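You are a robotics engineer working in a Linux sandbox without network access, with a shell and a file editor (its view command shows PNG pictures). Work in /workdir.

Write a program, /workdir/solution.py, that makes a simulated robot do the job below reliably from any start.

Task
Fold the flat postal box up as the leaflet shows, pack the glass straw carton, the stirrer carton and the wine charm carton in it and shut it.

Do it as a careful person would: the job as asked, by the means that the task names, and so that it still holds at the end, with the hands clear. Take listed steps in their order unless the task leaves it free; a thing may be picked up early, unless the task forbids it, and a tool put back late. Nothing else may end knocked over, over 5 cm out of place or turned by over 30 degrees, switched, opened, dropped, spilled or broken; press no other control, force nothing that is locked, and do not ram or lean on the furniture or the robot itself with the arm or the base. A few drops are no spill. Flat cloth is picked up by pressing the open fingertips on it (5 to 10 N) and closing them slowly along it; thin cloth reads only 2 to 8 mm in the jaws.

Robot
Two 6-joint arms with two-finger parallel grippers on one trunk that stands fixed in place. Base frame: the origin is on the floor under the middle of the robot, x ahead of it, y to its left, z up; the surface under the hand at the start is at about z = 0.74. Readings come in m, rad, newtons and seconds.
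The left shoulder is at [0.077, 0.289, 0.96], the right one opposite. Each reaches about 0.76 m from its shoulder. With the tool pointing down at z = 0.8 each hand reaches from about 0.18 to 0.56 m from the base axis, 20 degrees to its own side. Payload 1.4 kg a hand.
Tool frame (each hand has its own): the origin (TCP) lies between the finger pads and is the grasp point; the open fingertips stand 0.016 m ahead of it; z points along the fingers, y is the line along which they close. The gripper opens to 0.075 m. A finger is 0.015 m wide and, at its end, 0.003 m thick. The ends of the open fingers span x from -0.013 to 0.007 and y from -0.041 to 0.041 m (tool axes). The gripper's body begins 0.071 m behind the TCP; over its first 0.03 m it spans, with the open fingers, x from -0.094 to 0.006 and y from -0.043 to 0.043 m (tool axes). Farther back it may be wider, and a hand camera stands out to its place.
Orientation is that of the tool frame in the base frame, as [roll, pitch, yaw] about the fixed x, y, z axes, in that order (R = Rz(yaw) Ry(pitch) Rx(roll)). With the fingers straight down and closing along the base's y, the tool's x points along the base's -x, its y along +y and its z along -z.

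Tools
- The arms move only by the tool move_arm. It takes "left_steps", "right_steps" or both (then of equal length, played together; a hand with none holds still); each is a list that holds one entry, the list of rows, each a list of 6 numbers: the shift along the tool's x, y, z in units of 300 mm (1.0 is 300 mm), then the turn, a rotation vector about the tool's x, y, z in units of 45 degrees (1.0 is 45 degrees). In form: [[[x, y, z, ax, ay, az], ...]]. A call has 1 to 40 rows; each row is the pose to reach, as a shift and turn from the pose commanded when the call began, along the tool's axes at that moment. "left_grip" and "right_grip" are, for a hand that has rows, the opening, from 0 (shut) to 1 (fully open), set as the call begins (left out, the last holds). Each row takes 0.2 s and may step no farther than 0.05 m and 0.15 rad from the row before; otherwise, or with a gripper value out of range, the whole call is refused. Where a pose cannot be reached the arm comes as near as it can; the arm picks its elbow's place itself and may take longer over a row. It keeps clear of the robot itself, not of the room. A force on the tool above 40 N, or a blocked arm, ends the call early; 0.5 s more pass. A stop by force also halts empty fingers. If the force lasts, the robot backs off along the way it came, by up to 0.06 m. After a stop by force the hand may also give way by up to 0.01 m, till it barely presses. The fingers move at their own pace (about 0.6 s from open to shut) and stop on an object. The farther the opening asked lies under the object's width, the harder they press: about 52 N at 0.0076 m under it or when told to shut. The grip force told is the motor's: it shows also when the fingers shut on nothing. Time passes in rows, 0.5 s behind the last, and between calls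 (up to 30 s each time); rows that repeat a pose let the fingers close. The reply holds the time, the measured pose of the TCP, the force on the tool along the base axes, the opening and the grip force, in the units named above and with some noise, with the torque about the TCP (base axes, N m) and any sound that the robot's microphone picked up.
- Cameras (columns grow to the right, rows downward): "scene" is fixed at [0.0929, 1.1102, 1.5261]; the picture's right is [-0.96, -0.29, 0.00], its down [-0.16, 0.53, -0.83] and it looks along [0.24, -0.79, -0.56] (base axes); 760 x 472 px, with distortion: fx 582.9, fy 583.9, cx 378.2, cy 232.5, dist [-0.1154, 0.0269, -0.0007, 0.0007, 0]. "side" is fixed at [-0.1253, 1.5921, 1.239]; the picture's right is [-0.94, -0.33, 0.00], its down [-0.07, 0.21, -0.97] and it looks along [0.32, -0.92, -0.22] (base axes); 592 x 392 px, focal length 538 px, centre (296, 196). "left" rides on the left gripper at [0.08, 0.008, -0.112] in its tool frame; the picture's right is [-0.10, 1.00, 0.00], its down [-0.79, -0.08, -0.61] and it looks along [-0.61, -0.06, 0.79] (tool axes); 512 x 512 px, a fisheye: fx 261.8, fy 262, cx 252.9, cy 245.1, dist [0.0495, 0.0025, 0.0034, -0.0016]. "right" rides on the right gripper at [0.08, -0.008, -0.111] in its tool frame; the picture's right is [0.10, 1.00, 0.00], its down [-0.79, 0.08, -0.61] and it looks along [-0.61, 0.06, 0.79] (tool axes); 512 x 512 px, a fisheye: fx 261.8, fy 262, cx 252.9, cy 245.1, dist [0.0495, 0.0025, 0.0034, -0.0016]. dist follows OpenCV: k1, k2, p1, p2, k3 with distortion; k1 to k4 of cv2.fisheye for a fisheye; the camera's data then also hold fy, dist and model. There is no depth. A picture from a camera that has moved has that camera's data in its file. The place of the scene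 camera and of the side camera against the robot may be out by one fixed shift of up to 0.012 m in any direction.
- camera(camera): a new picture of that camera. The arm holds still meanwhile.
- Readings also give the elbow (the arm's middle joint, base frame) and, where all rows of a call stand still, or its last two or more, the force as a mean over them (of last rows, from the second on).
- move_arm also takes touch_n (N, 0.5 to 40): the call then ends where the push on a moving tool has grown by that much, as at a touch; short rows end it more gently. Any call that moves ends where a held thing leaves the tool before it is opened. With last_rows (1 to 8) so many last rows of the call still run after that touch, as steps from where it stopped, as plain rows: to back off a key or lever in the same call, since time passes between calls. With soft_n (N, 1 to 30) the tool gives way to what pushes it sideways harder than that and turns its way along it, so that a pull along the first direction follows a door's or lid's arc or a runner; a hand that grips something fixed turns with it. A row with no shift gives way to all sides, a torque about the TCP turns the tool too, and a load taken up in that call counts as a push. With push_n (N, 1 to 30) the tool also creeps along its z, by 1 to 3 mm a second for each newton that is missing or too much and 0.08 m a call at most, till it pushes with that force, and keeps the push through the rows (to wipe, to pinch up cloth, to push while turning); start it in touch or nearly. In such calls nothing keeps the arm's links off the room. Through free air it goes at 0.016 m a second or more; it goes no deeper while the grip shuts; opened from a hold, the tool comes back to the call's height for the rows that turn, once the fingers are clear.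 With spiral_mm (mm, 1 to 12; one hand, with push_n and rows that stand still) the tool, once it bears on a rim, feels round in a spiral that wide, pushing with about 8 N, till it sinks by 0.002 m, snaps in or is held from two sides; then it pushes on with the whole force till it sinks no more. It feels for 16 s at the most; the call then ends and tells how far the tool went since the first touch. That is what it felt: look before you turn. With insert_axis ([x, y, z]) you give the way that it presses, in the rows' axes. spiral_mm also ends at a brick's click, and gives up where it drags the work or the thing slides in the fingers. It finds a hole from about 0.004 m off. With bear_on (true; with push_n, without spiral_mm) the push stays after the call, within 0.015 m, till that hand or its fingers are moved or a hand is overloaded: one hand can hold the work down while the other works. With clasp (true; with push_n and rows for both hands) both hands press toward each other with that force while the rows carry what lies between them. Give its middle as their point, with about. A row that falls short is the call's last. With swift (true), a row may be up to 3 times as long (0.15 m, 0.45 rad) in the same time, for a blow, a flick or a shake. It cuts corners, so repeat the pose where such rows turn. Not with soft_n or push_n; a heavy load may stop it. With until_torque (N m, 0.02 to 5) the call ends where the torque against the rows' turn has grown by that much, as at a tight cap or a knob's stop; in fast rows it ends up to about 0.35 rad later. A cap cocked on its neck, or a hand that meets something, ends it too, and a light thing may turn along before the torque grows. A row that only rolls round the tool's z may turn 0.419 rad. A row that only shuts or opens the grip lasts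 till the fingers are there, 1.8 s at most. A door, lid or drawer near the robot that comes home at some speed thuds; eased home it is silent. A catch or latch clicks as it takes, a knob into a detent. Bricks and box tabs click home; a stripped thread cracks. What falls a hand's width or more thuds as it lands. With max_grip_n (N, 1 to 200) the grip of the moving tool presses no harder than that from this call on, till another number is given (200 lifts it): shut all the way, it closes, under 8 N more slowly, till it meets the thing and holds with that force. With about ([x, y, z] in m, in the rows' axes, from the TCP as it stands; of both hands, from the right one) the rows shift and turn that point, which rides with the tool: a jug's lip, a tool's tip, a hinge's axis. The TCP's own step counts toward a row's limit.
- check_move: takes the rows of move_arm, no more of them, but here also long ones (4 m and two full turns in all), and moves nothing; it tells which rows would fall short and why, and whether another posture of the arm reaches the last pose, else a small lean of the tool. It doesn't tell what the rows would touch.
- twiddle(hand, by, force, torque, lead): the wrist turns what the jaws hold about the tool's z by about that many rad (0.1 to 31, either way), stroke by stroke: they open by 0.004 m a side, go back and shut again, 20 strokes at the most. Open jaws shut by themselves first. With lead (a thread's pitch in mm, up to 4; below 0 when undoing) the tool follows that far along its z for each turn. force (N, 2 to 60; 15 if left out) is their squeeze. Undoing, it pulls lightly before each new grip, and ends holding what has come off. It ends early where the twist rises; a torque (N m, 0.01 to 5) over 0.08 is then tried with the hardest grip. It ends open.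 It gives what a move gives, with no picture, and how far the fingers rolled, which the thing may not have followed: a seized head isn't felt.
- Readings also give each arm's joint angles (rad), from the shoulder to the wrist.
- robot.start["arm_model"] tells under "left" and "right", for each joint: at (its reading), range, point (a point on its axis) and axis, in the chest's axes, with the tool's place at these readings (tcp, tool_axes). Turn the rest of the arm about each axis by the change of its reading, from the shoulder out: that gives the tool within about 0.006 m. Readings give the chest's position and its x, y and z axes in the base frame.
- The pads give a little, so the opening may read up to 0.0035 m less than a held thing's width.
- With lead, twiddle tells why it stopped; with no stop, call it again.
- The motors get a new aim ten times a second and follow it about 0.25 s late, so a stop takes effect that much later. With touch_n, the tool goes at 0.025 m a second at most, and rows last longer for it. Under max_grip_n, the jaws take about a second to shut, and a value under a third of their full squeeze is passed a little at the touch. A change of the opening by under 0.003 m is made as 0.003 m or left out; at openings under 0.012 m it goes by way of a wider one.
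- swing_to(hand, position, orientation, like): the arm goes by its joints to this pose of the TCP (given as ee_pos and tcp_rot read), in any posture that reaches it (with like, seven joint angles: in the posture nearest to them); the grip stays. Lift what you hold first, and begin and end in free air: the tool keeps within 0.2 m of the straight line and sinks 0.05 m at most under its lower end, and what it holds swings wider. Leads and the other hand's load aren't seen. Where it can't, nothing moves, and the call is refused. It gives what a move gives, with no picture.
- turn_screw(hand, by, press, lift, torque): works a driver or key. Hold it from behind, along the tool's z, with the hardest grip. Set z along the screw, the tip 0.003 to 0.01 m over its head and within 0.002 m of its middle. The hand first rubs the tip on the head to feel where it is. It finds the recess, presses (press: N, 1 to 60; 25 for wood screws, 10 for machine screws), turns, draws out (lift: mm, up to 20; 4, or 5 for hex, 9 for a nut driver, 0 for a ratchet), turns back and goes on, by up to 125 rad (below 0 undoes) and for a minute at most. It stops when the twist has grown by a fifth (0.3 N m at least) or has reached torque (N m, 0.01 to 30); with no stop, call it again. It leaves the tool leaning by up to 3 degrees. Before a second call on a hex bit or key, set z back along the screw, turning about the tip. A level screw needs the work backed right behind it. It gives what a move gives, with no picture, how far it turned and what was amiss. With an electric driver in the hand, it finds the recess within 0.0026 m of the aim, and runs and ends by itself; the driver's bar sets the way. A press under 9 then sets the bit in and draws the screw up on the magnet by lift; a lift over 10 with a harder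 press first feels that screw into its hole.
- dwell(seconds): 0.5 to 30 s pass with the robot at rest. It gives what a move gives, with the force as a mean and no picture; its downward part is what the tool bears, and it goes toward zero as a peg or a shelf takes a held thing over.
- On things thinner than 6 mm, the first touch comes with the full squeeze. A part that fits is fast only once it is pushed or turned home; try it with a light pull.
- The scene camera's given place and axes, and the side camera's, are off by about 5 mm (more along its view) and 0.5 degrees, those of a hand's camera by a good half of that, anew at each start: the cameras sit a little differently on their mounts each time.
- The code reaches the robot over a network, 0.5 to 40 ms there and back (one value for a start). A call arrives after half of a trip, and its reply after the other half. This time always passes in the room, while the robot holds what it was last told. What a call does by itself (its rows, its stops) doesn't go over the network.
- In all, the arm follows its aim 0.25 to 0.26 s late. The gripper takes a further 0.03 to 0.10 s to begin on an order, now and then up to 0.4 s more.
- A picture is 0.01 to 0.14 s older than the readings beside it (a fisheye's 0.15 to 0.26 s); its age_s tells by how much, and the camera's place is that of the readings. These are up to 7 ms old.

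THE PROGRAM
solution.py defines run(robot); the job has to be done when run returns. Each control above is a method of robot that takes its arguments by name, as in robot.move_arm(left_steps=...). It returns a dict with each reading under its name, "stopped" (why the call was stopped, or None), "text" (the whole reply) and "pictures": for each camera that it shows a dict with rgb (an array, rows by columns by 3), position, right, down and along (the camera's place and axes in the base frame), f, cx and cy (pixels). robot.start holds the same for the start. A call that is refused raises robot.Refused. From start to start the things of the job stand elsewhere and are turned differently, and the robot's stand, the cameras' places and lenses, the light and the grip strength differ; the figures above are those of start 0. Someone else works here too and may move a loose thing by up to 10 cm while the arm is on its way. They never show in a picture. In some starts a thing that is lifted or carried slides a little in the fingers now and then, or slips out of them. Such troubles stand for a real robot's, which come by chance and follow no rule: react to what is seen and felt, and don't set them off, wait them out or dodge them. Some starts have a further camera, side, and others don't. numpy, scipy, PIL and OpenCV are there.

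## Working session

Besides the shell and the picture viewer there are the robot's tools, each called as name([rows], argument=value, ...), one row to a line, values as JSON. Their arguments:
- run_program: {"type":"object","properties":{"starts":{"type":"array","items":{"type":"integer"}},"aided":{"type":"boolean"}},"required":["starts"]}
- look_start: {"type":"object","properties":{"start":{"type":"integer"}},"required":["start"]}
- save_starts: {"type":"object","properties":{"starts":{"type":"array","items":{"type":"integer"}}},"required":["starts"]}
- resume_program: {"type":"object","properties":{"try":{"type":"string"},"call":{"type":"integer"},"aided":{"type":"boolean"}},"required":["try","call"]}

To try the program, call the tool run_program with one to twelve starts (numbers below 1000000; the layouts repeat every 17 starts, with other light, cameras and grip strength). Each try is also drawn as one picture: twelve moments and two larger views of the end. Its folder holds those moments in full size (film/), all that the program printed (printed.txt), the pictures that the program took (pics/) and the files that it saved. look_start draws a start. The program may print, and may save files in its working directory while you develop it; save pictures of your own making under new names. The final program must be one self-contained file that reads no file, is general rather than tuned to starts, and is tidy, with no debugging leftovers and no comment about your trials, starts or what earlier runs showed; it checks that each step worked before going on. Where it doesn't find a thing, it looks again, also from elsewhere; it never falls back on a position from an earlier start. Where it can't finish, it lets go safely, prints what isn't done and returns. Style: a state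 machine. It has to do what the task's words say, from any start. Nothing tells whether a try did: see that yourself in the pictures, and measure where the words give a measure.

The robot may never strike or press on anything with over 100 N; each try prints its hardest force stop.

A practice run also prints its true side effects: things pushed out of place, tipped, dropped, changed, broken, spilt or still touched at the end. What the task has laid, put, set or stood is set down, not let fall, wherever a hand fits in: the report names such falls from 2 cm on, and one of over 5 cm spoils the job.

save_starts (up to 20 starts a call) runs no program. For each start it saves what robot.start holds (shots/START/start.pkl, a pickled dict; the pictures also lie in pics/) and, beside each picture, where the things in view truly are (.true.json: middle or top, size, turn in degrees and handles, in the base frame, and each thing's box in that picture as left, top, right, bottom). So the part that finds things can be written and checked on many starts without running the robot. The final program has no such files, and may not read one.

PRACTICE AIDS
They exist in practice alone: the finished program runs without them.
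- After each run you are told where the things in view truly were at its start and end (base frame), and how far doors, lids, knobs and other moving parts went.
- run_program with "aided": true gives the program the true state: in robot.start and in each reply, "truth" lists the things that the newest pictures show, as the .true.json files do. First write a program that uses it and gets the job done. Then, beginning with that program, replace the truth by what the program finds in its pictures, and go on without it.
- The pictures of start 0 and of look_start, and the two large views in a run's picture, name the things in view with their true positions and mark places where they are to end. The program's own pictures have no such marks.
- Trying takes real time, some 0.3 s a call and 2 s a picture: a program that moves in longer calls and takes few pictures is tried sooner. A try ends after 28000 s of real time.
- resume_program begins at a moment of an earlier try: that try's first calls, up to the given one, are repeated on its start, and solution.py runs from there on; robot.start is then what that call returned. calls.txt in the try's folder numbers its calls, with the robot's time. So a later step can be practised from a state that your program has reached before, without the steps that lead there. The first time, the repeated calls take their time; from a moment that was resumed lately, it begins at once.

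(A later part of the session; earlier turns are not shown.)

```bash
cd /workdir/dev; cat plan.py
```

```text
# ---- choosing how the hands stand for a fold
OTHER={'left':'right','right':'left'}
_z=np.r_[np.linspace(0.0145,-0.005,20),np.linspace(-0.007,-0.055,21)]
SHUT_FINGERS=np.array([(x,s*np.interp(-z,[-0.015,0,0.02,0.04,0.057],[0.003,0.0048,0.010,0.017,0.024]),z) for z in _z
                       for x in (0.0065,np.interp(-z,[-0.015,0.04],[-0.005,-0.05])) for s in (1,-1)])
TIP=np.array([0,0,0.015])
def hinge(name,ang):
    """point on the crease, and the panel's outward direction, inward normal and crease axis"""
    _,pt,ax,_=PANELS[name]; T=panel_poses(ang)[name]; a=np.array([*ax,0.])
    return app(T,[*pt,CARD/2]),T[:3,:3]@np.cross(UP,a),T[:3,2],T[:3,:3]@a
def against(name,ang,spot,R,force=0.):
    """the shut fingers touch the outer face of a panel, their tip behind `spot` of the blank"""
    T=panel_poses(ang)[name]; X=(SHUT_FINGERS-TIP)@R.T; Y=X@T[:3,:3]+[*spot,0]; outline=np.array(PANELS[name][3])
    on=((Y[:,:2]>=outline.min(0))&(Y[:,:2]<=outline.max(0))).all(1)
    tip=app(T,[*spot,-Y[on,2].max()]); tip[2]=max(tip[2],-X[:,2].min())
    return Way(tip,R,T[:3,2]*force)
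def grab(R,inward):
    """how well the fingertips meet the edge of card that lies flat: 1 is best, below 0 they ride over it"""
    X=(SHUT_FINGERS-TIP)@R.T; z=X[:,2]-X[:,2].min(); far=X@inward; lead=far[z<0.0035].max()
    first=z[(far>lead-0.0003)&(z<0.0035)].min(); hang=far[z<0.02].max()-lead
    return 1-first/0.0012-max(hang-0.002,0)/0.004
def bite(R,inward,gap):
    """how far the fingertips get under an edge that stands `gap` above the table"""
    X=(SHUT_FINGERS-TIP)@R.T; z=X[:,2]-X[:,2].min(); far=X@inward
    return far[z<max(gap-0.005,0.001)].max()-far[(z>gap-0.001)&(z<gap+0.008)].max()
def leans(azimuth,turns=(0,-25,25,-50,50),tilts=(32,42)):
    return [(lean(azimuth+t,k,r),-abs(t)/250) for t,k,r in product(turns,tilts,range(-135,181,45))]
def sweep_leans(azimuth,gap):
    options=[(R,m,bite(R,rz(azimuth)[:,0],min(gap,0.016))) for R,m in leans(azimuth,(0,-30,30,-60,60),(8,20,32,42))]
    return [(R,m+min(b,0.004)*100) for R,m,b in options if b>0.0005]
def edge_leans(azimuth):
    """ways to hold the shut fingers against an edge that is pushed toward `azimuth`"""
    inward=rz(azimuth)[:,0]; out=[]
    for side,tilt,roll in product((0,-15,15,-28,28,-40,40),(0,4,8),range(-165,181,15)):
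        R=rz(azimuth)@ry(-tilt)@rx(side)@rz(roll)@DOWN; g=grab(R,inward)
        if g>0.3: out.append((R,0.6*g-abs(side)/150))
    return out
def stances(world,options,touch,enough=10):
    """the best few of the options (merit, hand, steps) that leave room"""
    out=[]
    for merit,h,steps,*key in sorted(options,key=lambda o:-o[0]):
        if sum(c.room>0.012 and c.hand==h for c in out)>=enough*2: continue
        c=Stance(world,h,steps(),merit,touch); c.key=key and key[0]
        if c.room>0.003: out.append(c)
    return out
class Stance:
    """one way for a hand to do a step: its path, the room that it leaves and how good it is otherwise"""
    def __init__(s,world,h,steps,merit=0.,touch=()):
        s.hand,s.merit,s.ways,s.balls,s.room=h,merit,[],[],1.
        s.angles=[]
        for way,opening,ang in steps:
            s.angles.append(ang); w=way.within(world.B); q,m=ik(h,w.T); s.ways.append(w); s.room=min(s.room,m*0.1)
            if s.room<0: return
            P=balls(h,q,opening); s.balls.append(P); g=gaps(P,world.panels(ang)+world.things)
            g[:FINGERS]=gaps(P[:FINGERS],world.panels(ang,touch)+world.things)+0.004
            if np.linalg.norm(w.F)>6:
                q=q+jac(h,q).T@np.r_[w.F,np.cross(w.R@w.at,w.F)]/STIFF; s.balls.append(balls(h,q,opening))
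                s.room=min(s.room,0.1*min((q-LIM[:,0]).min(),(LIM[:,1]-q).min()))
            s.room=min(s.room,g.min(),gaps(P,SLAB).min()-0.015,(P[:,2]-RADII)[FINGERS:].min()-TABLE)
    def score(s,room=1.): return min(s.room,room,0.02)*50+s.merit-(5 if min(s.room,room)<0.003 else 0)
def strength(h,w,direction=-UP):
    """the push that the soft joints give before the command runs too far ahead of the hand"""
    J=jac(h,ik(h,w.T)[0])[:3]
    return 0.1/np.linalg.norm(J@(J.T@direction/STIFF))
def holders(world,h,spots,states,force):
    out=[]; yaw=heading(world.B); shoulder=np.array([0.06,0.3*SIDE[h]])
    for (u,v),merit in spots:
        x,y=app(world.B,[u,v,0])[:2]-shoulder; radial=np.degrees(np.arctan2(y,x))-yaw
        for turn,tilt,roll in [(0,0,r) for r in (0,-60,60)]+[(t,k,r) for t in (-90,-45,0,45,90) for k in (18,35) for r in (0,-t or 90)]:
            way=Way([u,v,0.001],lean(radial+turn,tilt,roll))
            c=Stance(world,h,[(way,0,a) for a in states],merit-tilt/200-abs(roll+turn)/600,touch=world.lying())
            if c.room>0:
                w=c.ways[0]; f=min(force,strength(h,w)); c.merit+=2*(f/force-1); c.force=f; q=ik(h,w.T)[0]
                c.balls=[c.balls[0],balls(h,q+jac(h,q)[:3].T@(-UP*f)/STIFF,0)]; out.append(c)
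    return out
def best(cands): return max(cands,key=Stance.score)
def best_pair(workers,holders_of,line=None):
    top,pick=-99,None; cache={}
    ranked=sorted(workers,key=Stance.score,reverse=True)
    for w in [c for h in SIDE for c in [c for c in ranked if c.hand==h][:12]]:
        h=OTHER[w.hand]
        if h not in cache: cache[h]=sorted(holders_of(h),key=Stance.score,reverse=True)
        for c in cache[h]:
            if w.score()+c.score()<=top: break
            off=0 if line is None else abs((w.ways[3].p-c.ways[0].p)@line)
            if w.score()+c.score()-off*60<=top: continue
            room=min(apart(P,Q) for P in w.balls for Q in c.balls)-0.02; sc=w.score()+c.score(room)-off*60
            if sc>top: top,pick,c.spare=sc,(w,c),room
    return pick,top
def heading(B): return np.degrees(np.arctan2(B[1,0],B[0,0]))
class World:
    def __init__(s,B,ang={},things=()): s.B,s.ang,s.things,s.cache=B,dict(ang),list(things),{}
    def panels(s,ang={},skip=()):
        ang={**s.ang,**ang}; key=(s.B.tobytes(),tuple(ang.items()),tuple(skip))
        if key not in s.cache:
            if len(s.cache)>500: s.cache.clear()
            s.cache[key]=panel_blocks(s.B,ang,skip)
        return s.cache[key]
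    def lying(s): return [n for n,T in panel_poses(s.ang).items() if T[2,2]>0.99]

FAMILY={'L':('L','lf','lb'),'R':('R','rf','rb'),'I':('F','T','I'),'lw':('lw',),'rw':('rw',),'P':('B','D','P')}
# the middle of the free edge, how far the hand may stand aside of it, the force that folds the panel there, the middle of the panel that is held down
EDGE={'L':((0,0.1548),0.05,3.8,(0,0)),'R':((0,-0.1548),0.05,3.8,(0,0)),'lw':((0.218,0.142),0.018,4.5,(0.218,0)),'rw':((0.218,-0.142),0.018,4.5,(0.218,0)),'P':((0.318,0),0.045,5.5,(0.195,0))}
def spots_for(name):
    e,aside,force,m=EDGE[name]; _,out,_,axis=hinge(name,{}); out,axis=out[:2],axis[:2]
    deep=(-0.015,0,0.015) if name=='P' else (-0.02,0,0.03)
    return [e+axis*aside*k for k in (0,-1,1)],[(m+axis*aside*k+out*d,3*d) for k in (0,-1,1) for d in deep],force
LIFT=(0,3,6,9,12,16,20,25,30,36)
def side_spots(name):
    s=1 if name=='L' else -1
    return [((u,s*v),3*v-abs(u)*1.5) for u in (-0.11,-0.05,0,0.05,0.11) for v in (-0.04,-0.01,0.02)]
def pad_leans(inward):
    """ways to set one pad of the open jaws against an edge that lies flat: axes, the pad's lowest point, merit"""
    az=np.degrees(np.arctan2(inward[1],inward[0])); out=[]
    for side,turn,roll in product((0,-10,10,-20,20,-30,30),(0,-12,12),(90,-90)):
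        R=rz(az+turn)@ry(-4)@rx(side)@rz(roll)@DOWN; y=-np.sign(R[:,1]@inward)*0.0375
        x=0.001 if side==0 else min((-0.005,0.007),key=lambda x:R[2,0]*x)
        if side==turn==0 or side and R[:,0]@inward*np.sign(x)>0.1: out.append((R,np.array([x,y,0.015]),-abs(side)/60))
    return out
LID=[{'B':0.68*a,'D':min(0.4*a,11+0.1*a)} for a in (0,2,4,7,10,14,19,25,32,40)]
def edge_lifts(world,name):
    """raise a panel that lies flat by the friction of a pad that pushes on its edge"""
    out=hinge(name,{})[1]; push=10.
    if name=='I':
        spots=[(-0.188,v) for v in (0,-0.02,0.02)]; stages=[({'F':a,'T':min(a*0.7,11),'I':min(a*0.62,10)},min(a*0.2,2.)) for a in (0,1.2,2.5,5,8,12,17,23,30)]
        holds=[((u,v),-abs(v)*3-u) for u in (-0.04,0,0.04) for v in (-0.02,0,0.02)]; push=10.
    elif name=='P':
        spots=[(0.318,v) for v in (0,-0.04,0.04)]; stages=[({'B':a,'D':min(a*0.75,9),'P':min(a*0.2,2)},min(a*0.12,1.4)) for a in (0,0.7,1.5,3,5,8,12,17,23,30)]
        holds=[((u,v),-abs(v)*3+u) for u in (-0.04,-0.02,0,0.02) for v in (-0.04,0,0.04)]; push=5.
    else:
        spots,holds,force=spots_for(name); stages=[({name:a},force*min(a/12.7,1)) for a in (0,6,13,22,30,38,46)]
    def steps(spot,R,at):
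        way=lambda ang,F:Way(app(panel_poses(ang)[name],[*spot,0]),R,F,at); first=way({},(0,0,0))
        yield first.shifted(out*0.014+UP*0.05),0.075,{}
        yield first.shifted(out*0.014+UP*0.002),0.075,{}
        for ang,force in stages:
            _,d,n,_=hinge(name,ang); yield way(ang,n*force-d*push*np.interp(d[2],[0.6,0.9],[1,0.3])),0.075,ang
    options=[(m-0.1*(k>0),h,partial(steps,p,R,at)) for R,at,m in pad_leans(-out) for h in SIDE for k,p in enumerate(spots)]
    return best_pair(stances(world,options,FAMILY[name]+('floor','D')),lambda h:holders(world,h,holds,[{},stages[-1][0]],max(10,1.4*push)),world.B[:3,:3]@hinge(name,{})[3])
def behind(name,ang,spot,R,force):
    """the shut fingers touch a rising panel from outside, their tips 12 mm below its free edge"""
    T=panel_poses(ang)[name]; _,d,n,_=hinge(name,ang); out=hinge(name,{})[1]
    depth,push=(0.028,-0.5) if name=='P' else (0.014,5)
    if d@out<0: return against(name,ang,np.array(spot)-out[:2]*depth,R,force)
    edge=app(T,[*spot,0]); X=(SHUT_FINGERS-TIP)@R.T; z=max(edge[2]-depth,0)-X[:,2].min(); below=edge[2]-z-X[:,2]
    need=np.where(below>=0,-below*(d@out)/max(d[2],0.05)-X@out,-1); k=need.argmax()
    return Way(edge+out*need[k]+UP*(z-edge[2])+X[k],R,n*force-d*np.interp(d[2],[0.35,0.8],[push,0]),TIP+R.T@X[k])
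def fold_steps(name,spot,R,rest,stages):
    """get behind the free edge of a panel that rests at the angles `rest`, and push it through the stages"""
    out=hinge(name,{})[1]; total=lambda ang:sum(ang.values())
    first=behind(name,rest,spot,R,0); under=(app(panel_poses(rest)[name],[*spot,0])-app(first.T,TIP))@out; back=out*(under+0.014) if total(rest)<90 else -hinge(name,rest)[2]*0.015
    yield first.shifted(back+UP*0.05),0,{}
    yield first.shifted(back),0,{}
    yield first.shifted(0,first.F*0.8),0,rest
    for ang,force in stages:
        if total(ang)>total(rest)+5: yield behind(name,ang,spot,R,force*min((total(ang)-total(rest))/14,1)),0,ang
def sweeps(world,name):
    rest={name:world.ang.get(name,0)}; spots,holds,force=spots_for(name); _,out,_,axis=hinge(name,{})
    stages=[({name:a},force) for a in (20,30,42,55,68,82,96,110,124,136)]
    if name in 'LR': stages+=[({name:143},11),({name:149},20)]; holds=side_spots(name)
    else:
        stages=stages[:7]+[({name:108},force)]
        holds=[(np.array(EDGE[name][3])+axis[:2]*a-out[:2]*d,-3*d) for a in (-0.06,-0.03,0,0.03) for d in ((0,0.02) if name=='P' else (0,0.02,0.045))]
    options=[(m-0.1*(k>0),h,partial(fold_steps,name,p,R,rest,stages)) for R,m in sweep_leans(np.degrees(np.arctan2(-out[1],-out[0])),app(panel_poses(rest)[name],[*spots[0],0])[2]) for h in SIDE for k,p in enumerate(spots)]
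    return best_pair(stances(world,options,FAMILY[name]+('D',)),lambda h:holders(world,h,holds,[{},stages[-1][0]],16))
def lid_raises(world):
    """take the lid by a wing and stand the back wall up"""
    def steps(name,flip,lead,lag,top):
        s=1 if name=='lw' else -1; rest=world.ang.get('B',0); spot=(0.196,s*0.128); ang=dict(world.ang)
        first=pinch(name,ang,spot,s*lead,flip); yield first.shifted(-first.R[:,2]*0.045),0.03,{}
        yield first,0.03,{}
        for t in np.linspace(0,1,8):
            ang={name:ang[name],'B':rest+(top-rest)*t,'D':max(world.ang.get('D',0)*(1-t),min(50*t,7))}; w=pinch(name,ang,spot,s*(lead+(lag-lead)*t),flip); _,d,n,_=hinge('B',ang)
            yield w.shifted(0,n*min(20*t,3)+d*1.5),0.003,ang
        ang={**ang,'B':top*0.62,'D':0}; last=pinch(name,ang,spot,s*(lead+lag)/2,flip); yield last,0.026,ang
        yield last.shifted(-last.R[:,2]*0.045),0.026,ang
    options=[((top-86)/30-abs(lead-lag)/100,h,partial(steps,name,flip,lead,lag,top)) for h in SIDE for name in ('lw','rw') for flip in (1,-1)
             for top in (86,70,55) for lead in (0,-25) for lag in (-10,-25,-40,-55)]
    spots=[((u,v),-abs(v)*3) for u in (-0.03,0) for v in (-0.05,0,0.05)]
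    return best_pair(stances(world,options,('lw','rw')),lambda h:holders(world,h,spots,[{},{'B':86,'D':7}],12))
def panel_sets(world,name,target):
    """pinch a wing or the flap and bend it back to an angle"""
    def steps(spot,slant,flip):
        first=pinch(name,world.ang,spot,slant,flip); last=pinch(name,{**world.ang,name:target},spot,slant,flip)
        yield first.shifted(-first.R[:,2]*0.045),0.03,{}
        yield first,0.03,{}
        yield last,0.003,{name:target}
        yield last,0.02,{name:target}
        yield last.shifted(-last.R[:,2]*0.045),0.02,{name:target}
    spots=[(0.308,v) for v in (0,-0.04,0.04)] if name=='P' else [(u,0.131 if name=='lw' else -0.131) for u in (0.2,0.215)]
    options=[(-abs(slant)/100,h,partial(steps,p,slant,flip)) for h in SIDE for p in spots for flip in (1,-1) for slant in (0,-20,20,-40,40)]
    spots=[((u,v),-abs(v)*3) for u in (-0.03,0) for v in (-0.05,0,0.05)]
    return best_pair(stances(world,options,(name,)),lambda h:holders(world,h,spots,[{}],10))
TUCK=((50,23),(56,32),(64,37),(72,41),(80,45),(87,50),(90,55),(90,61),(90,66))
def wing_squeezes(world):
    """both hands press the wings in and carry the lid down between them"""
    def steps(name,R):
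        s=1 if name=='lw' else -1; spot=(0.238,s*0.127); rest={k:world.ang[k] for k in ('B','D',name)}; out=np.array([0,s,0.])
        first=against(name,rest,spot,R)
        yield first.shifted(out*0.03+UP*0.03),0,{}
        yield first.shifted(out*0.015),0,{}
        yield first,0,{}
        for ang in [{**rest,name:a} for a in np.linspace(rest[name],102,4)[1:]]+[{'B':b,'D':d,name:102} for b,d in TUCK]:
            w=against(name,ang,spot,R); yield w.shifted(0,hinge(name,ang)[2]*np.interp(ang[name],[rest[name],102],[1,4.5])-hinge('B',ang)[1]*1.7*(ang['D']!=rest['D'])),0,ang
        yield w.shifted(out*0.03+UP*0.02),0,{**ang,name:88}
    def hand(name,h):
        options=[(m,h,partial(steps,name,R)) for R,m in leans(-90 if name=='lw' else 90,(0,-25,25,-50,50),(25,35,45))]
        return sorted(stances(world,options,(name,)),key=Stance.score,reverse=True)[:8]
    pairs=[(a,c) for h in SIDE for a,c in product(hand('lw',h),hand('rw',OTHER[h]))]
    if not pairs: return None,-99
    def score(p):
        p[1].spare=min(apart(P,Q) for P,Q in zip(p[0].balls,p[1].balls))-0.02
        return p[0].score()+p[1].score(p[1].spare)
    pick=max(pairs,key=score); return pick,score(pick)
def lid_shuts(world):
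    rest={k:world.ang[k] for k in 'BD'}
    stages=[({'B':b,'D':d},2.) for b,d in ((55,9),(66,11),(78,13),(87,16),(88,26),(88,36),(88,46),(88,56),(88,64),(88,71),(88,76),(88,81),(89,85),(90,89))]
    options=[(m-abs(v)*3,h,partial(fold_steps,'D',(0.2745,v),R,rest,stages)) for R,m in sweep_leans(180,0.02) for h in SIDE for v in (0,-0.04,0.04)]
    return best_pair(stances(world,options,('D','P')),lambda h:rim_holders(world,h,[{'B':85,'D':30}],10))
def rim_holders(world,h,states,force):
    out=[]
    for v,az,tilt,roll in product((-0.06,0,0.06),(-90,-45,0,45,90),(20,35),(0,90,180,270)):
        R=rz(az)@ry(-tilt)@rz(roll-az)@DOWN
        c=Stance(world,h,[(Way([-0.0725,v,0.057],R),0,a) for a in states],-tilt/200-abs(v)*3,('F','T','I','lf','rf')); c.force=force
        if c.room>0: out.append(c)
    return out
def ear_turns(world,name):
    """pinch an ear from above and turn it in about its crease"""
    side=PANELS[name][0]; s=1 if side=='L' else -1; f=-1 if name[1]=='f' else 1; rest=world.ang.get(name,0)
    def steps(reach,slant,flip,start,top):
        way=lambda lean,a:pinch(name,{side:lean,name:a},(f*(0.0732+reach),s*0.149),s*f*(90+slant),flip)
        first,last=way(world.ang[side],start),way(90.5,top*0.6); first.R=way(90.5,start).R
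        yield first.shifted(-first.R[:,2]*0.038),0.03,{}
        yield first,0.03,{}
        for a in np.linspace(start,top,8): yield way(90.5,a),0.003,{side:90,name:a}
        yield last,0.02,{side:90,name:top*0.6}
        yield last.shifted(-last.R[:,2]*0.038),0.026,{side:90,name:top*0.6}
    def spare(reach,slant,flip):
        w=pinch(name,{side:90,name:161},(f*(0.0732+reach),s*0.149),s*f*(90+slant),flip); P=app(w.T,SHUT_FINGERS+np.sign(SHUT_FINGERS[:,1:2])*[0,0.0015,0])
        return 0.1-np.abs(P[P[:,2]<0.057,1]).max()
    options=[(-abs(slant)/100-abs(reach-0.044)*10+(top-156)/30-lag/100,h,partial(steps,reach,slant,flip,rest+lag,top))
             for h in SIDE for top in (161,) for lag in (0,18) for reach in (0.044,0.05) for slant in (0,-15,15,-28,28,-40,40) for flip in (1,-1) if spare(reach,slant,flip)>0.002]
    spots=[((u,v),-abs(v)-abs(u)) for u in (-0.165,-0.105,-0.05,0,0.05,0.105,0.17) for v in (-0.065,0,0.065) if ('I' if u<-0.08 else 'D' if u>0.08 else 'floor') in world.lying()]
    return best_pair(stances(world,options,(name,side)),lambda h:holders(world,h,spots,[{},{name:130}],12)+(rim_holders(world,h,[{}],12) if world.ang.get('T',0)>70 else []))
ROLL=[(12,4,3),(22,8,7),(32,10,9),(44,10,9),(56,9,8),(68,8,7),(80,8,7),(90,12,10)]
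# the inner fingertip's place from the front crease, the tool's tilt, the opening, the hinges T and I, the push down and the push on the front wall
DIE=[(0.024,0.091,22,0.066,28,12,0),(0.036,0.080,22,0.066,47,12,0),(0.043,0.068,22,0.066,66,12,0),(0.046,0.056,22,0.060,80,14,0),
     (0.0455,0.046,17,0.051,86,22,3),(0.0435,0.035,11,0.047,88,36,7),(0.041,0.023,5,0.043,90,46,9),(0.0385,0.012,0,0.04,90,52,9)]
def front_rolls(world):
    """sweep the front wall up with shut fingers, then roll the inner wall over it between the opened jaws"""
    rest={k:world.ang.get(k,0) for k in 'FTI'}; crease=np.array([-0.0766,0,CARD/2])
    def steps(v,roll,side):
        axes=lambda tilt:ry(-tilt)@rx(side)@rz(roll)@DOWN
        yield from fold_steps('I',(-0.188,v),axes(26),rest,[(dict(zip('FTI',a)),3.2) for a in ROLL])
        for u,z,tilt,opening,top,inner,back in DIE:
            R=axes(tilt); ang={'F':90,'T':top,'I':inner}; p=crease+[u,v,z]
            at=TIP+[0,np.sign(R[0,1])*opening/2,0]; outer=p-R@(at-TIP)*2; back=np.array([back,0.,0])
            yield Way(p,R,hinge('I',ang)[2]*6.5+back,at,np.cross(outer-p,back)),opening,ang
    options=[(-abs(v)*6-abs(side)/100,h,partial(steps,v,roll,side)) for h in SIDE for v in (0,-0.025,0.025) for roll in (90,-90) for side in (0,-15,15,-30,30)]
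    spots=[((u,v),-abs(v)*3-u*3) for u in (0.03,0.055) for v in (-0.05,-0.025,0,0.025,0.05)]
    return best_pair(stances(world,options,('F','T','I','lf','rf','floor')),lambda h:holders(world,h,spots,[{},{'F':90,'T':45,'I':45}],15))
def pinch(name,ang,spot,slant,flip):
    """the jaws hold a panel by its faces; the fingers point at its crease, turned by `slant` in its plane"""
    _,d,n,_=hinge(name,ang); z=rotvec(n*np.radians(slant))@-d
    return Way(app(panel_poses(ang)[name],[*spot,CARD/2]),frame(z,np.cross(n*flip,z)),at=np.zeros(3))
def blend(B0,B1,t):
    turn=(heading(B1)-heading(B0)+180)%360-180
    return pose(B0[:3,3]+(B1[:3,3]-B0[:3,3])*t,rz(heading(B0)+turn*t))
def slides(world,goal,walls):
    """take the box by a wall and slide it to the goal"""
    out=[]
    for name,h,u,slant,flip in product(walls,SIDE,(0,-0.03,0.03),(0,-25,25),(1,-1)):
        w=wall_grip(name,u,slant,flip) if name=='F' else pinch(name,world.ang,(u,0.138 if name=='L' else -0.138),slant,flip)
        back=-w.R[:,2]*0.05; touch=('F','T','I','lf','rf') if name=='F' else (name,)
        a=Stance(world,h,[(w.shifted(back),0.035,{}),(w,0.035,{})],-abs(u)*3-abs(slant)/100,touch)
        for t in np.linspace(0,1,9)[1:]:
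            if a.room<0: break
            c=Stance(World(blend(world.B,goal,t),world.ang,world.things),h,[(w,0.003,{})]+[(w.shifted(back),0.035,{})]*int(t==1),0,touch)
            a.room=min(a.room,c.room); a.ways+=c.ways
        out.append(a)
    return best(out)
def top_presses(world,h,others):
    """a fingertip on the top of the front wall, clear of the hand that holds the wall shut"""
    out=[]
    for v,az,tilt,roll in product((-0.075,-0.05,0.05,0.075),range(0,360,45),(0,20,35),(0,90,180,270)):
        R=rz(az)@ry(-tilt)@rz(roll-az)@DOWN
        if tilt==0 and az: continue
        c=Stance(world,h,[(Way([-0.0725,v,0.058],R),0,{'F':90,'T':90,'I':90})],-tilt/100-abs(v)*3-0.3*(roll%180>0),('F','T','I','lf','rf'))
        if c.room>0: c.room=min(c.room,min(apart(c.balls[0],Q) for Q in others)-0.02); out.append(c)
    return best(out)
SHUT={'F':90,'T':85,'I':95,'L':89,'R':89,'lf':90,'rf':90,'lb':80,'rb':80}
def wall_grip(wall,along,slant,flip):
    """the jaws on a wall of the box"""
    if wall=='F': return pinch('F',SHUT,(-0.112,along),slant,flip).shifted(np.array([0.0033,0,0]))
    return pinch(wall,SHUT,(along,0.138 if wall=='L' else -0.138),slant,flip)
def wall_holders(world,h,states,walls='FLR'):
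    out=[]
    for wall,along,slant,flip in product(walls,(0,-0.04,0.04),(0,-20,20,-40,40),(1,-1)):
        w=wall_grip(wall,along,slant,flip)
        c=Stance(world,h,[(w.shifted(-w.R[:,2]*0.05),0.04,{}),(w,0.04,{})]+[(w,0.008,a) for a in states],-abs(slant)/150-abs(along)*3-0.2*(wall!='F'),('F','T','I','lf','rf') if wall=='F' else (wall,))
        if c.room>0: c.balls=c.balls[-1:]; c.force=0; out.append(c)
    return out
def tipped(B,angle):
    p=np.array([0.0766,0,CARD/2]); R=ry(angle)
    return B@pose(p-R@p,R)
def tips(world):
    """take the box by its front wall and tip it over on its back wall"""
    out=[]
    for h,v,slant,flip in product(SIDE,(0,-0.04,0.04),(0,-20,20,-40,40),(1,-1)):
        w=wall_grip('F',v,slant,flip); touch=('F','T','I','lf','rf')
        a=Stance(world,h,[(w.shifted(-w.R[:,2]*0.05),0.04,{}),(w,0.04,{})],-abs(v)*3-abs(slant)/150,touch); a.top=0
        for angle in range(15,91,15):
            c=Stance(World(tipped(world.B,angle),{**world.ang,'B':angle},world.things),h,[(w,0.008,{})],0,touch)
            if min(a.room,c.room)<0.008: break
            a.ways+=c.ways; a.top=angle; a.merit+=0.4
        out.append(a)
    return best(out)
def lid_sweeps(world,bend=10):
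    rest={k:world.ang.get(k,0) for k in 'BDP'}
    stages=[({'B':b,'D':d,'P':2},1.5) for b,d in ((2,20),(8,28),(18,28),(30,28),(42,28),(54,28),(66,28),(78,28),(89,28),(90,36))]
    options=[(m-abs(v)*3,h,partial(fold_steps,'P',(0.318,v),R,rest,stages)) for R,m in sweep_leans(180,0.02) for h in SIDE for v in (0,-0.04,0.04)]
    return best_pair(stances(world,options,('D','P')),lambda h:rim_holders(world,h,[{},stages[-1][0]],12))
def lid_turns(world,name,top=108,hold=True):
    """pinch a wing or the flap of the raised lid and turn it in about its crease"""
    rest=world.ang.get(name,0); s=-1 if name=='rw' else 1; b0=world.ang['B']
    def steps(spot,slant,flip,lag,b1):
        way=lambda b,a:pinch(name,{**world.ang,'B':b,name:a},spot,slant,flip)
        first=way(b0,rest); first.R=way(b0,rest+lag).R; done={'B':(b0+b1)/2,name:top*0.6}; last=way(done['B'],top*0.6)
        yield first.shifted(-first.R[:,2]*0.045),0.04,{}
        yield first,0.04,{}
        for t in np.linspace(0,1,7):
            b,a=b0+(b1-b0)*t,rest+lag+(top-rest-lag)*t; yield way(b,a),0.003,{'B':b,name:a}
        yield last,0.03,done
        yield last.shifted(-last.R[:,2]*0.045),0.03,done
    if name=='P': grips=[((0.305,v),slant) for v in (0,-0.045,0.045) for slant in (0,-20,20,-40,40)]
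    else: grips=[((0.218,s*0.129),slant) for slant in (0,-20,20,-40,40)]+[((0.24,s*0.127),-s*slant) for slant in (55,70)]
    options=[(-abs(slant)/200-lag/60-abs(b1-b0)/100,h,partial(steps,spot,slant,flip,lag,b1)) for h in SIDE for spot,slant in grips for flip in (1,-1) for lag in (0,15,30) for b1 in (b0,b0-18,b0+18)]
    workers=stances(world,options,(name,))
    if not hold: return (best(workers),best(workers).score()) if workers else (None,-99)
    return best_pair(workers,lambda h:rim_holders(world,h,[{}],10))
def flap_raises(world,bend=30):
    """pinch the flap and stand the back wall up"""
    b0,d0,p0=(world.ang.get(k,0) for k in 'BDP')
    def steps(v,slant,flip,lag,p1):
        way=lambda ang:pinch('P',ang,(0.305,v),slant,flip)
        first=way(world.ang); first.R=way({**world.ang,'P':p0+lag}).R; done={'B':44,'D':max(d0,12),'P':max(p0,0.55*max(lag,p1))}; last=way(done)
        yield first.shifted(-first.R[:,2]*0.045),0.04,{}
        yield first,0.04,{}
        for b,d in [(b,d0) for b in np.linspace(b0,88,7)]+[(90,bend)]:
            ang={'B':b,'D':d,'P':np.interp(b,[b0,88],[p0+lag,p1])}; _,out,n,_=hinge('D',ang)
            yield way(ang).shifted(0,(n+out)*min((b-b0)/8,1.5)),0.003,ang
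        yield way({**done,'B':66}),0.003,{**done,'B':66}
        yield last,0.03,done
        yield last.shifted(-last.R[:,2]*0.045),0.03,done
    options=[(-abs(slant)/200-lag/100-abs(v)*3,h,partial(steps,v,slant,flip,lag,p1)) for h in SIDE for v in (0,-0.045,0.045) for slant in (0,-20,20,-40,40) for flip in (1,-1) for lag in (15,30,45) for p1 in (0,25)]
    return best_pair(stances(world,options,('P',)),lambda h:rim_holders(world,h,[{},{'B':90,'D':bend}],10))
```

```bash
cd /workdir/dev; cat ops.py; cat off.py; cat t15.py; cat lg.sh; cat ../runs/067_start0/log.txt | tail -30
```

```text
PARK={h:Way([0.33,0.08+0.3*s,0.97],DOWN) for h,s in SIDE.items()}
class Job:
    def __init__(s,b): s.b=b; s.world=World(np.eye(4)); s.seen={}; s.rng=np.random.default_rng(0); s.world.ang=b.ang
    def look(s):
        T={t['name']:t for t in s.b.truth}; s.seen.update(T); w=s.world
        if 'flat postal box' in T: w.B=true_box(s.b.truth)
        w.ang.update(s.b.angles); w.things=[]
        for n,t in s.seen.items():
            if 'carton' in n and 'size' in t or 'tray' in n:
                h=np.array(t['size'])/2; w.things.append(block(pose(t['centre'],rz(t['yaw'])),-h,h))
    def arm_balls(s,h):
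        b=s.b; return [balls(h,ik(h,T)[0],b.r[h+'_opening']) for T in (b.way[h].T,b.cmd[h])]
    def route(s,h,goal,opening):
        others=s.arm_balls(OTHER[h]); blocks=s.world.panels()+s.world.things; start=s.b.way[h]
        def room(q):
            P=balls(h,q,opening)
            return min(gaps(P,blocks).min(),gaps(P,SLAB).min()-0.01,(P[:,2]-RADII).min()-TABLE,min(apart(P,Q) for Q in others)-0.015),P[0]
        q0,q1=ik(h,start.T)[0],ik(h,goal.T)[0]; ends=[room(q0),room(q1)]
        def path(via):
            qs=[q0]+via+[q1]; out=[]
            for a,c in zip(qs,qs[1:]):
                n=int(np.abs((c-a)*[1.5,1.5,1.3,1,1,0.6]).max()/0.07)+1; out+=[a+(c-a)*t for t in np.arange(1,n+1)/n]
            for q in out[len(out)//2::3]+out:
                r,p=room(q)
                if r<min(0.022,*(e+0.2*np.linalg.norm(p-k) for e,k in ends))-0.003: return None
            return [Way(app(T,goal.at),T[:3,:3],at=goal.at) for T in (links(h,q)[4] for q in out)]
        def raised(w,d):
            q,m=ik(h,w.shifted(np.array(d)).T); return np.clip(q,LIM[:,0]+0.08,LIM[:,1]-0.08)
        park=ik(h,PARK[h].T)[0]
        tries=[[]]+[v for z in (0.05,0.11,0.18) for a,c in [(raised(start,UP*z),raised(goal,UP*z))] for v in ([a],[c],[a,c],[a,park,c])]
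        for k in range(150):
            jog=lambda:s.rng.normal([0,0.04*SIDE[h],0.1],0.06)
            via=tries[k] if k<len(tries) else [raised(start,jog())]+[park]*(k%2)+[raised(goal,jog())]
            ways=path(via)
            if ways: return ways
        raise Halt(f'no free way for the {h} arm {ends}')
    def travel(s,h,goal,grip=None,**kw):
        b=s.b; opening=max(b.r[h+'_opening'],0.075*(grip or 0)) if grip!=0 else 0
        if grip==0 and b.grip[h]!=0: b.let_go(h,0.)
        b.move({h:s.route(h,goal,opening)},{} if grip is None else {h:grip},step=0.04,ang=0.14,**kw)
        if h in b.adrift: t=b.r['time']; b.swing(h,goal); log('(sync',h,f"{b.r['time']-t:.1f}s)")
    def park(s,h): s.travel(h,PARK[h])
    def done(s,c,k):
        s.lift(k.hand); s.look(); s.park(c.hand); s.park(k.hand); log('->',angles(s.b.truth),'call',s.b.calls)
    def press(s,h,w,force,grip=0):
        s.travel(h,w.shifted(UP*0.06),grip); s.b.move({h:[w.shifted(UP*0.012),w.shifted(UP*0.005),w.shifted(UP*0.001),w.shifted(0,-UP*3),w.shifted(0,-UP*force)]})
    def lift(s,h,z=0.06):
        w=s.b.way[h]; s.b.move({h:[w.shifted(0),w.shifted(0),w.shifted(UP*z)]})
    def begin(s,pair,tag,grip=0):
        (c,k),top=pair; b=s.b; h=c.hand; B=s.world.B
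        log(tag,h,f'score {top:.1f} rooms {c.room*1e3:.0f} {k.room*1e3:.0f} {k.spare*1e3:.0f} F {k.force:.0f} z',c.ways[0].R[:,2]@B[:3,:3],'hold',app(inv(B),k.ways[0].p))
        s.park(h)
        if k.force: s.press(k.hand,k.ways[0],k.force)
        else: s.take(k)
        s.travel(h,c.ways[0],grip)
        return c,k
    def arc(s,name,angles,radial):
        """for each stage, the directions in which the hand makes up for its give, and by how much at most"""
        R=s.world.B[:3,:3]; return [[(R@n,0.025),(R@d,radial)] for _,d,n,_ in (hinge(name,a) for a in angles)]
    def raise_edge(s,name):
        b=s.b; c,k=s.begin(edge_lifts(s.world,name),'lift '+name,1); h=c.hand; B=s.world.B; out=B[:3,:3]@hinge(name,{})[1]; edge=c.ways[2]; push=-edge.F@out
        b.move({k.hand:k.ways[0].shifted(0,-UP*k.force+out*push*0.4)}); s.watch=FAMILY[name][:3 if name in 'IP' else 1]; near=c.ways[1]
        def seat(push):
            down=-UP*min(6,push*0.6)
            b.move({h:[near,near.shifted(-UP*0.002,-UP*2),edge.shifted(0,-UP*3-out*min(push,6)),edge.shifted(0,down-out*min(push,7)),edge.shifted(0,down-out*push)]},step=0.005)
            off=b.at(h)-edge.p; s.trace+=f' seat {off@out*1e3:.1f} {off[2]*1e3:.1f} {s.now(1)}:'
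            return edge.shifted(np.clip(off,-0.005,0.005)) if off@out>-0.012 else None
        def prime():
            w=seat(8); z0=b.at(h)[2]
            if not w: return
            for up in np.arange(-2.5,7,0.9):
                b.move({h:w.shifted(UP*0.002,UP*up-out*8)}); rise=b.at(h)[2]-z0; s.trace+=f' {rise*1e3:.1f}={s.now(1)}'
                if rise>(0.006 if name in 'IP' else 0.002): break
            b.move({h:[w.shifted(UP*rise,UP*(up-1)),w.shifted(UP*(rise+0.001)+out*0.012)]},step=0.004); s.trace+=' | '+s.now(1)
        def lift(first,last):
            w=seat(push); ways=c.ways[2+first:last]; d=w and w.p-ways[0].p
            held=w and s.turn(h,[ways[0].shifted(d,edge.F)]+[x.shifted(d,x.F) for x in ways[1:]],s.normals(name,c.angles[2+first:last]),0.004,0.9)
            if held: b.wait(2); s.trace+=' held '+s.now()
            here=Way(b.at(h),edge.R,at=edge.at); b.way[h]=b.way[h].shifted(0) if held else here
            b.move({h:[here.shifted(out*0.02+UP*0.004)] if held else [here,here.shifted(UP*0.04),near.shifted(UP*0.04)]})
            log(s.trace,'|' if held else 'slip',s.now()); s.trace=''
            return held
        for attempt in range(4):
            s.trace=''; s.look()
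            if name in 'IP':
                if lift(0,None): break
                continue
            if s.world.ang[name]>16: break
            if s.world.ang[name]<4:
                prime()
                if not lift(0,6): continue
            if lift(1,None): break
        b.move({h:b.way[h].shifted(UP*0.04)}); s.done(c,k)
    def now(s,d=0): return "/".join(f"{s.b.angles.get(n,np.nan):.{d}f}" for n in s.watch)
    def sweep(s,name):
        b=s.b; c,k=s.begin(sweeps(s.world,name),name); h=c.hand; B=s.world.B; s.trace=''; s.watch=[name]; last=c.ways[-1]; crease,_,_,axis=hinge(name,{})
        b.move({h:c.ways[1:3]},step=0.008); ok=s.turn(h,c.ways[2:-2 if name in 'LR' else None],s.normals(name,c.angles[2:])); log(s.trace,ok); o=''
        def angle(p): d=app(inv(B),p)-crease; return np.degrees(np.arctan2(d[2],d@hinge(name,{})[1]))%360
        t0=b.r['time']; force=0.9
        if name in 'LR': b.move({h:c.ways[-2]},step=0.008)
        else: b.wait(6)
        while name in 'LR' and b.r['time']<t0+11:
            b.move({h:Way(last.p,last.R,last.F*force)}); short=angle(last.p)+3-angle(b.at(h)); o+=f' {short:.0f}/{force:.1f}/{true_angles(b.truth).get(name,0):.0f}'
            force=np.clip(force+0.04*short,0.3,1.25)
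        log(o); n=5 if name in 'LR' else min(5,len(c.ways)-2)
        b.move({h:[x.shifted(0) for x in c.ways[-2:-n-1:-1]]+[c.ways[-n].shifted(UP*0.06)]}); s.done(c,k)
    def raise_lid(s):
        b=s.b; c,k=s.begin(lid_raises(s.world),'lid',0.4); h=c.hand; s.trace=''; s.watch=['B','D','lw','rw','lb','rb']
        b.move({h:c.ways[1]},step=0.012); b.let_go(h,0.,max_grip_n=12); ok=s.turn(h,c.ways[2:-2],s.normals('B',c.angles[2:-2]),0.015,0.8,4); log(s.trace,ok)
        b.wait(6); b.move({h:c.ways[-2]},step=0.012); b.let_go(h,0.35,max_grip_n=200); b.move({h:c.ways[-1]}); s.done(c,k)
    def set_panel(s,name,target):
        b=s.b; c,k=s.begin(panel_sets(s.world,name,target),'set '+name,0.4); h=c.hand
        b.move({h:c.ways[1]},step=0.012); b.let_go(h,0.,max_grip_n=200); b.move({h:c.ways[2]},step=0.005); b.wait(2); log(angles(b.truth))
        b.let_go(h,0.27); b.move({h:c.ways[-1]}); s.done(c,k)
    def bend_lid(s):
        b=s.b; c,k=s.begin(lid_shuts(s.world),'bend'); h=c.hand; B=s.world.B; s.trace=''; s.watch=['B','D']; n=[a.get('D',0)<=36 for a in c.angles].index(False)
        b.move({h:c.ways[1:3]},step=0.008); ok=s.turn(h,c.ways[2:n],s.normals('D',c.angles[2:n]),0.02,0.5,3); log(s.trace,ok); b.wait(8)
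        b.move({h:[w.shifted(0) for w in c.ways[n-2:1:-1]]+[c.ways[0]]}); s.done(c,k)
    def squeeze(s):
        b=s.b; pair,top=wing_squeezes(s.world); B=s.world.B; log('squeeze',top,[(c.hand,c.room,c.ways[0].R[:,2]@B[:3,:3]) for c in pair])
        for c in pair: s.travel(c.hand,c.ways[0],0)
        b.move({c.hand:c.ways[1:3] for c in pair},step=0.008); report(b,B,'touch',SIDE); ahead={h:np.zeros(3) for h in SIDE}
        for i in range(3,len(pair[0].ways)-1):
            for k in range(3):
                b.move({c.hand:c.ways[i].shifted(ahead[c.hand],c.ways[i].F) for c in pair},step=0.008); e={c.hand:b.at(c.hand)-c.ways[i].p for c in pair}
                ii=lambda v:' '.join(f'{x:.0f}' for x in v@B[:3,:3]*1e3); s.watch=['B','D','lw','rw']; box=true_box(b.truth) if any(t['name']=='flat postal box' for t in b.truth) else B
                log(i,' | '.join(f'{ii(e[h])} ; {ii(ahead[h])}' for h in SIDE),'|',s.now(),'box',ii(box[:3,3]-B[:3,3]),f'{heading(box)-heading(B):.0f}')
                for h in SIDE: ahead[h]=np.clip(ahead[h]-0.7*e[h],-0.02,0.02)
                if max(map(np.linalg.norm,e.values()))<0.004: break
        log('call',b.calls); b.pic('scene','a'); b.move({c.hand:[c.ways[-2].shifted(0),c.ways[-1]] for c in pair},step=0.01); report(b,B,'free',()); b.wait(8); report(b,B,'free',()); s.look(); b.pic('scene','b'); log('call',b.calls)
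    def shut(s):
        b=s.b; c,k=s.begin(lid_shuts(s.world),'shut'); h=c.hand; B=s.world.B; s.trace=''; s.watch=['B','D','lw','rw']
        b.move({h:c.ways[1:3]},step=0.008); ok=s.turn(h,c.ways[2:-6],s.normals('D',c.angles[2:-6]),0.016,0.5,8); log(s.trace,ok,'call',b.calls); s.trace=''; report(b,B,' ',(h,))
        if not ok: return
        w=b.way[k.hand]; b.move({k.hand:[w.shifted(0),w.shifted(UP*0.01),w.shifted(UP*0.02-B[:3,0]*0.07)]}); b.pic('scene','a')
        ok=s.turn(h,c.ways[-7:],s.normals('D',c.angles[-7:]),0.008,0.5,8); log(s.trace,ok,'call',b.calls); report(b,B,' ',(h,)); w=c.ways[-1]
        if not ok: b.pic('scene','b'); return
        b.move({h:w.shifted(0,-UP*12)}); report(b,B,'pressed',(h,)); b.wait(5); b.pic('scene','b'); s.lift(h,0.12); report(b,B,'lifted',(h,)); b.wait(10); report(b,B,'free',(h,)); b.pic('scene','c')
    def arrange(s,plan,poses,walls='LR',least=0.):
        for p in [None]+poses:
            B=s.world.B if p is None else pose([*p[:2],TABLE],rz(p[2]))
            if plan(World(B,s.world.ang,s.world.things))[1]>least and (p is None or slides(s.world,B,walls).room>0.005): break
        else: raise Halt('no pose')
        if p: s.slide(B,walls)
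    def slide(s,goal,walls):
        b=s.b; c=slides(s.world,goal,walls); h=c.hand; log('slide',h,f'{c.score():.1f} {c.room*1e3:.0f}')
        s.park(OTHER[h]); s.travel(h,c.ways[0],0.45); b.move({h:c.ways[1]},step=0.012); b.let_go(h,0.)
        b.move({h:[w.shifted(UP*0.003) for w in c.ways[2:-1]]+[c.ways[-2]]},step=0.015,ang=0.08); b.let_go(h,0.45); b.move({h:c.ways[-1]}); s.look()
        report(b,goal,'slid',(h,)); log('call',b.calls)
    def turn_ear(s,name):
        b=s.b; c,k=s.begin(ear_turns(s.world,name),name,0.4); h=c.hand; B=s.world.B; o=''
        b.move({h:c.ways[1]},step=0.012); b.let_go(h,0.)
        for w in c.ways[2:10]:
            b.move({h:w.shifted(0,-UP*2)}); A=true_angles(b.truth); o+=f' {A.get(name,0):.0f}/{A.get(PANELS[name][0],0):.0f}'
        log(o); b.wait(8); report(b,B,'held',SIDE)
        b.move({h:c.ways[10]}); report(b,B,'back',(h,)); b.let_go(h,0.3); report(b,B,'open',(h,)); b.move({h:c.ways[11]},step=0.015); s.done(c,k)
    def follow(s,h,ways,axes,grips=None,step=0.008,slip=1.):
        """go through the ways, making up for the give of the arm along the axes"""
        b=s.b; ahead=np.zeros(len(axes[0]))
        for i,w in enumerate(ways):
            D,most=map(np.array,zip(*axes[i]))
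            for k in range(5):
                ahead=np.clip(ahead,-most,most)
                b.move({h:Way(w.p+ahead@D,w.R,w.F,w.at,w.M)},{h:grips[i]} if grips and k==0 else {},step=step); e=D@(b.at(h)-w.p)
                s.trace+=f' {"." if k else ""}{s.now()}({e[0]*1e3:.0f},{e[1]*1e3:.0f};{ahead[0]*1e3:.0f})'
                if e[1]<-slip: return False
                ahead-=0.7*e
                if np.linalg.norm(e[most>0.01])<0.004+0.001*k: break
        return True
    def turn(s,h,ways,normals,step=0.006,keep=0.6,most=8.):
        """push a panel along the ways, in steps from where the hand has got to, with as much force as it takes"""
        b=s.b; length=np.r_[0,np.cumsum([np.linalg.norm(c.p-app(a.T,c.at)) for a,c in zip(ways,ways[1:])])]; end=length[-1]
        def path(x):
            k=np.interp(x,length,np.arange(len(ways))); i=min(int(k),len(ways)-2)
            return mix(ways[i],ways[i+1],k-i),unit(normals[i]+(normals[i+1]-normals[i])*(k-i))
        aim,extra,off=0.,0.,np.zeros(3)
        for k in range(int(end/step*1.6)+12):
            w,n=path(aim); (w0,_),(w1,_)=path(min(aim,end-0.002)-0.004),path(aim+0.002); t=unit(w1.p-app(w0.T,w1.at))
            sense=(ik(h,w1.T)[0]-ik(h,w0.T)[0])/0.002 if k else None
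            b.move({h:Way(w.p+off,w.R,w.F+n*extra,w.at,w.M)},sense=sense,step=step*1.5); e=b.at(h)-w.p; lag=-e@t; aside=e+lag*t
            s.trace+=f' {s.now()}({-lag*1e3:.0f},{np.linalg.norm(aside)*1e3:.0f};{extra:.1f})'
            if np.linalg.norm(aside)>0.016 or lag<-0.025: return False
            if aim==end and lag<0.003: return True
            J=jac(h,b.read(h))[:3]; stiffness=max(200,1/((n@J)**2/STIFF).sum())
            if k: extra=np.clip(extra+0.6*stiffness*lag,-3,most)
            off=aside*keep; aim=min(max(aim-lag,0)+step,end)
        return False
    def normals(s,name,angles): return [s.world.B[:3,:3]@hinge(name,a)[2] for a in angles]
    def roll_front(s):
        b=s.b; c,k=s.begin(front_rolls(s.world),'front'); h=c.hand; B=s.world.B; n=len(DIE)
        for w in c.ways[1:-n]: b.move({h:w},step=0.008); report(b,B,' ',(h,))
        log('call',b.calls)
        s.follow(h,c.ways[-n:],[[(UP,0.025),(B[:3,0],0 if d[6] else 0.025),(B[:3,1],0.008)] for d in DIE],[d[3]/0.075 for d in DIE],0.005)
        log('call',b.calls)
        return c,k
    def take(s,c):
        s.travel(c.hand,c.ways[0],0.55); s.b.move({c.hand:c.ways[1]},step=0.012); s.b.let_go(c.hand,0.)
    def leave(s,c):
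        s.b.let_go(c.hand,0.55); s.b.move({c.hand:c.ways[0]})
    def sweep_lid(s,bend):
        b=s.b; c,k=s.begin(lid_sweeps(s.world,bend),'lid'); h=c.hand; s.trace=''; s.watch=['B','D','P']
        b.move({h:c.ways[1:3]},step=0.008); ok=s.turn(h,c.ways[2:],s.normals('P',c.angles[2:]),0.016,0.5,3); log(s.trace,ok)
        if not ok: raise Halt('lid')
        b.wait(8); b.move({h:[w.shifted(0) for w in c.ways[-2:4:-1]]+[c.ways[5].shifted(UP*0.03+s.world.B[:3,0]*0.02)]}); s.done(c,k)
    def turn_lid(s,name,top=108):
        b=s.b; c,k=s.begin(lid_turns(s.world,name,top),name,0.53); h=c.hand; B=s.world.B; o=''; s.watch=[name,'B','D']
        b.move({h:c.ways[1]},step=0.012); b.let_go(h,0.)
        for w in c.ways[2:9]:
            b.move({h:w}); o+=' '+s.now()
        log(o); b.wait(8); report(b,B,'held',SIDE)
        b.move({h:c.ways[9]}); report(b,B,'back',(h,)); b.let_go(h,0.4); b.move({h:c.ways[10]},step=0.015); s.done(c,k)
    def raise_flap(s):
        b=s.b; c,k=s.begin(flap_raises(s.world),'raise',0.53); h=c.hand; B=s.world.B; o=''; s.watch=['B','D','P']
        b.move({h:c.ways[1]},step=0.012); b.let_go(h,0.)
        for w in c.ways[2:10]:
            b.move({h:w}); o+=' '+s.now()
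        log(o); b.wait(8); report(b,B,'held',SIDE)
        b.move({h:c.ways[10:12]}); report(b,B,'back',(h,)); b.let_go(h,0.4); b.move({h:c.ways[12]},step=0.015); s.done(c,k)
from util import *
NOLOG=1
for f in ('arm','calfix','space','hw2','plan','view'): exec(open(f'/workdir/dev/{f}.py').read())
_old=Stance.__init__
ALL=[]
def _new(s,world,h,steps,merit=0.,touch=()):
    steps=list(steps); _old(s,world,h,steps,merit,touch); s.args=(world,h,steps,touch); ALL.append(s)
Stance.__init__=_new
def why(s):
    world,h,steps,touch=s.args; o=[]
    for i,(way,opening,ang) in enumerate(steps):
        w=way.within(world.B); q,m=ik(h,w.T); mm=np.minimum(q-LIM[:,0],LIM[:,1]-q)
        o.append((m*0.1,f'ik{i}:J{mm.argmin()+1 if mm.min()<=m+1e-9 else "reach"}')); P=balls(h,q,opening)
        for n,bl in zip(PANELS,world.panels(ang)):
            g=gaps(P,[bl]); g[:FINGERS]+=0.004 if n not in touch else 1; o.append((g.min(),f'{n}{i}:b{g.argmin()}'))
        o+=[(gaps(P,SLAB).min()-0.015,f'slab{i}'),(gaps(P,world.things).min(),f'thing{i}'),((P[:,2]-RADII)[FINGERS:].min()-TABLE,f'table{i}')]
    v,n=min(o); return v,n
def workers(): 
    W=[(why(c),c.hand[0],round(c.merit,2)) for c in ALL if len(c.args[2])>3]; ALL.clear()
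    return ' '.join(f'{h}{w[0]*1e3:.0f}/{w[1]}' for hh in 'lr' for w,h,m in sorted([x for x in W if x[1]==hh],reverse=True)[:4])

def things_of(T):
    out=[]
    for n,t in T.items():
        if 'carton' in n and 'size' in t or 'tray' in n:
            h=np.array(t['size'])/2; out.append(block(pose(t['centre'],rz(t['yaw'])),-h,h))
    return out

import glob
def world_at(run,call=10**6):
    R=pickle.load(open(glob.glob(f'/workdir/runs/{run:03d}_*/rec.pkl')[0],'rb')); seen={}; w=World(np.eye(4))
    for k in R:
        if k['call']>call: break
        t=k['r'].get('truth') or []; seen.update({x['name']:x for x in t}); w.ang.update(k['ang']); w.ang.update(true_angles(t))
        if any(x['name']=='flat postal box' for x in t): w.B=true_box(t)
    w.things=things_of(seen); return w
from off import *
import sys
R=pickle.load(open(glob.glob(f'/workdir/runs/{int(sys.argv[1]):03d}_*/rec.pkl')[0],'rb'))
for k in R:
    if int(sys.argv[2])<=k['call']<=int(sys.argv[3]):
        T={t['name']:t for t in k['r'].get('truth') or []}; b=T.get('flat postal box',{}); A=true_angles(k['r'].get('truth'))
        print(k['call'],f"{k['r']['time']:.0f}",np.array(b.get('centre',[0])),b.get('tilt'),{n:A.get(n) for n in sys.argv[4].split(',')},[np.round(T['flat postal box '+n]['pivot'][2],4) for n in ('back wall','lid') if 'flat postal box '+n in T],k['r']['left_contact_force'])
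#!/bin/sh
cat $(ls -d /workdir/runs/* | sort | tail -1)/log.txt
rb left score 1.2 rooms 34 10 11 F 12 z [-0.0104 -0.267  -0.9636] hold [-0.0725  0.06    0.057 ]
(sync left 0.7s)
(sync right 0.7s)
 88/89 98/89 109/90 119/90 130/90 140/90 150/90 161/90
held t=776 | l (26 -85 48) e(1 -0 -0) F(-0 -0 -2) g2 | r (-72 61 59) e(0 1 2) F(-0 -0 -12) g0 | box -0 0 1 0 0 T=80 lb=93 rb=161 D=11
back t=779 | l (67 -52 49) e(-1 -1 0) F(0 0 -0) g2 | box -0 0 1 0 0 T=80 lb=93 rb=97 D=11
open t=780 | l (67 -51 48) e(-1 1 -1) F(0 0 1) g23 | box -0 0 1 0 0 T=80 lb=93 rb=96 D=11
-> T=80 lb=93 rb=96 D=11 P=1 call 409
lid left score 2.1 rooms 31 23 29 F 12 z [-0.2962 -0.171  -0.9397] hold [-0.0725  0.      0.057 ]
 -0/11/1(-4,2;0.0) -0/17/1(-1,1;0.0) -0/20/1(-0,1;0.2) -0/23/1(2,1;0.2) -0/26/1(1,1;-0.1) -0/28/1(1,1;-0.3) -0/31/1(0,2;-0.4) -0/33/2(-2,2;-0.5) -0/35/2(1,4;-0.3) -0/38/2(0,3;-0.3) -0/41/2(1,3;-0.4) -0/44/2(0,4;-0.5) -0/48/3(1,4;-0.5) -0/51/3(-0,4;-0.6) -0/54/3(-0,4;-0.5) -0/60/3(1,4;-0.5) -0/65/3(-0,3;-0.7) -0/70/3(1,3;-0.6) -0/76/3(1,2;-0.8) 0/26/1(2,1;-0.9) 0/26/1(3,1;-1.2) 0/26/1(0,2;-1.8) 0/26/1(1,3;-1.8) 0/26/1(0,3;-1.9) 0/26/1(0,2;-2.0) 0/26/1(-0,3;-2.0) 0/26/1(-0,3;-2.0) 0/26/1(-0,3;-1.9) True
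-> T=80 lb=93 rb=96 D=26 P=1 call 448
HALT failed
calls 448
```

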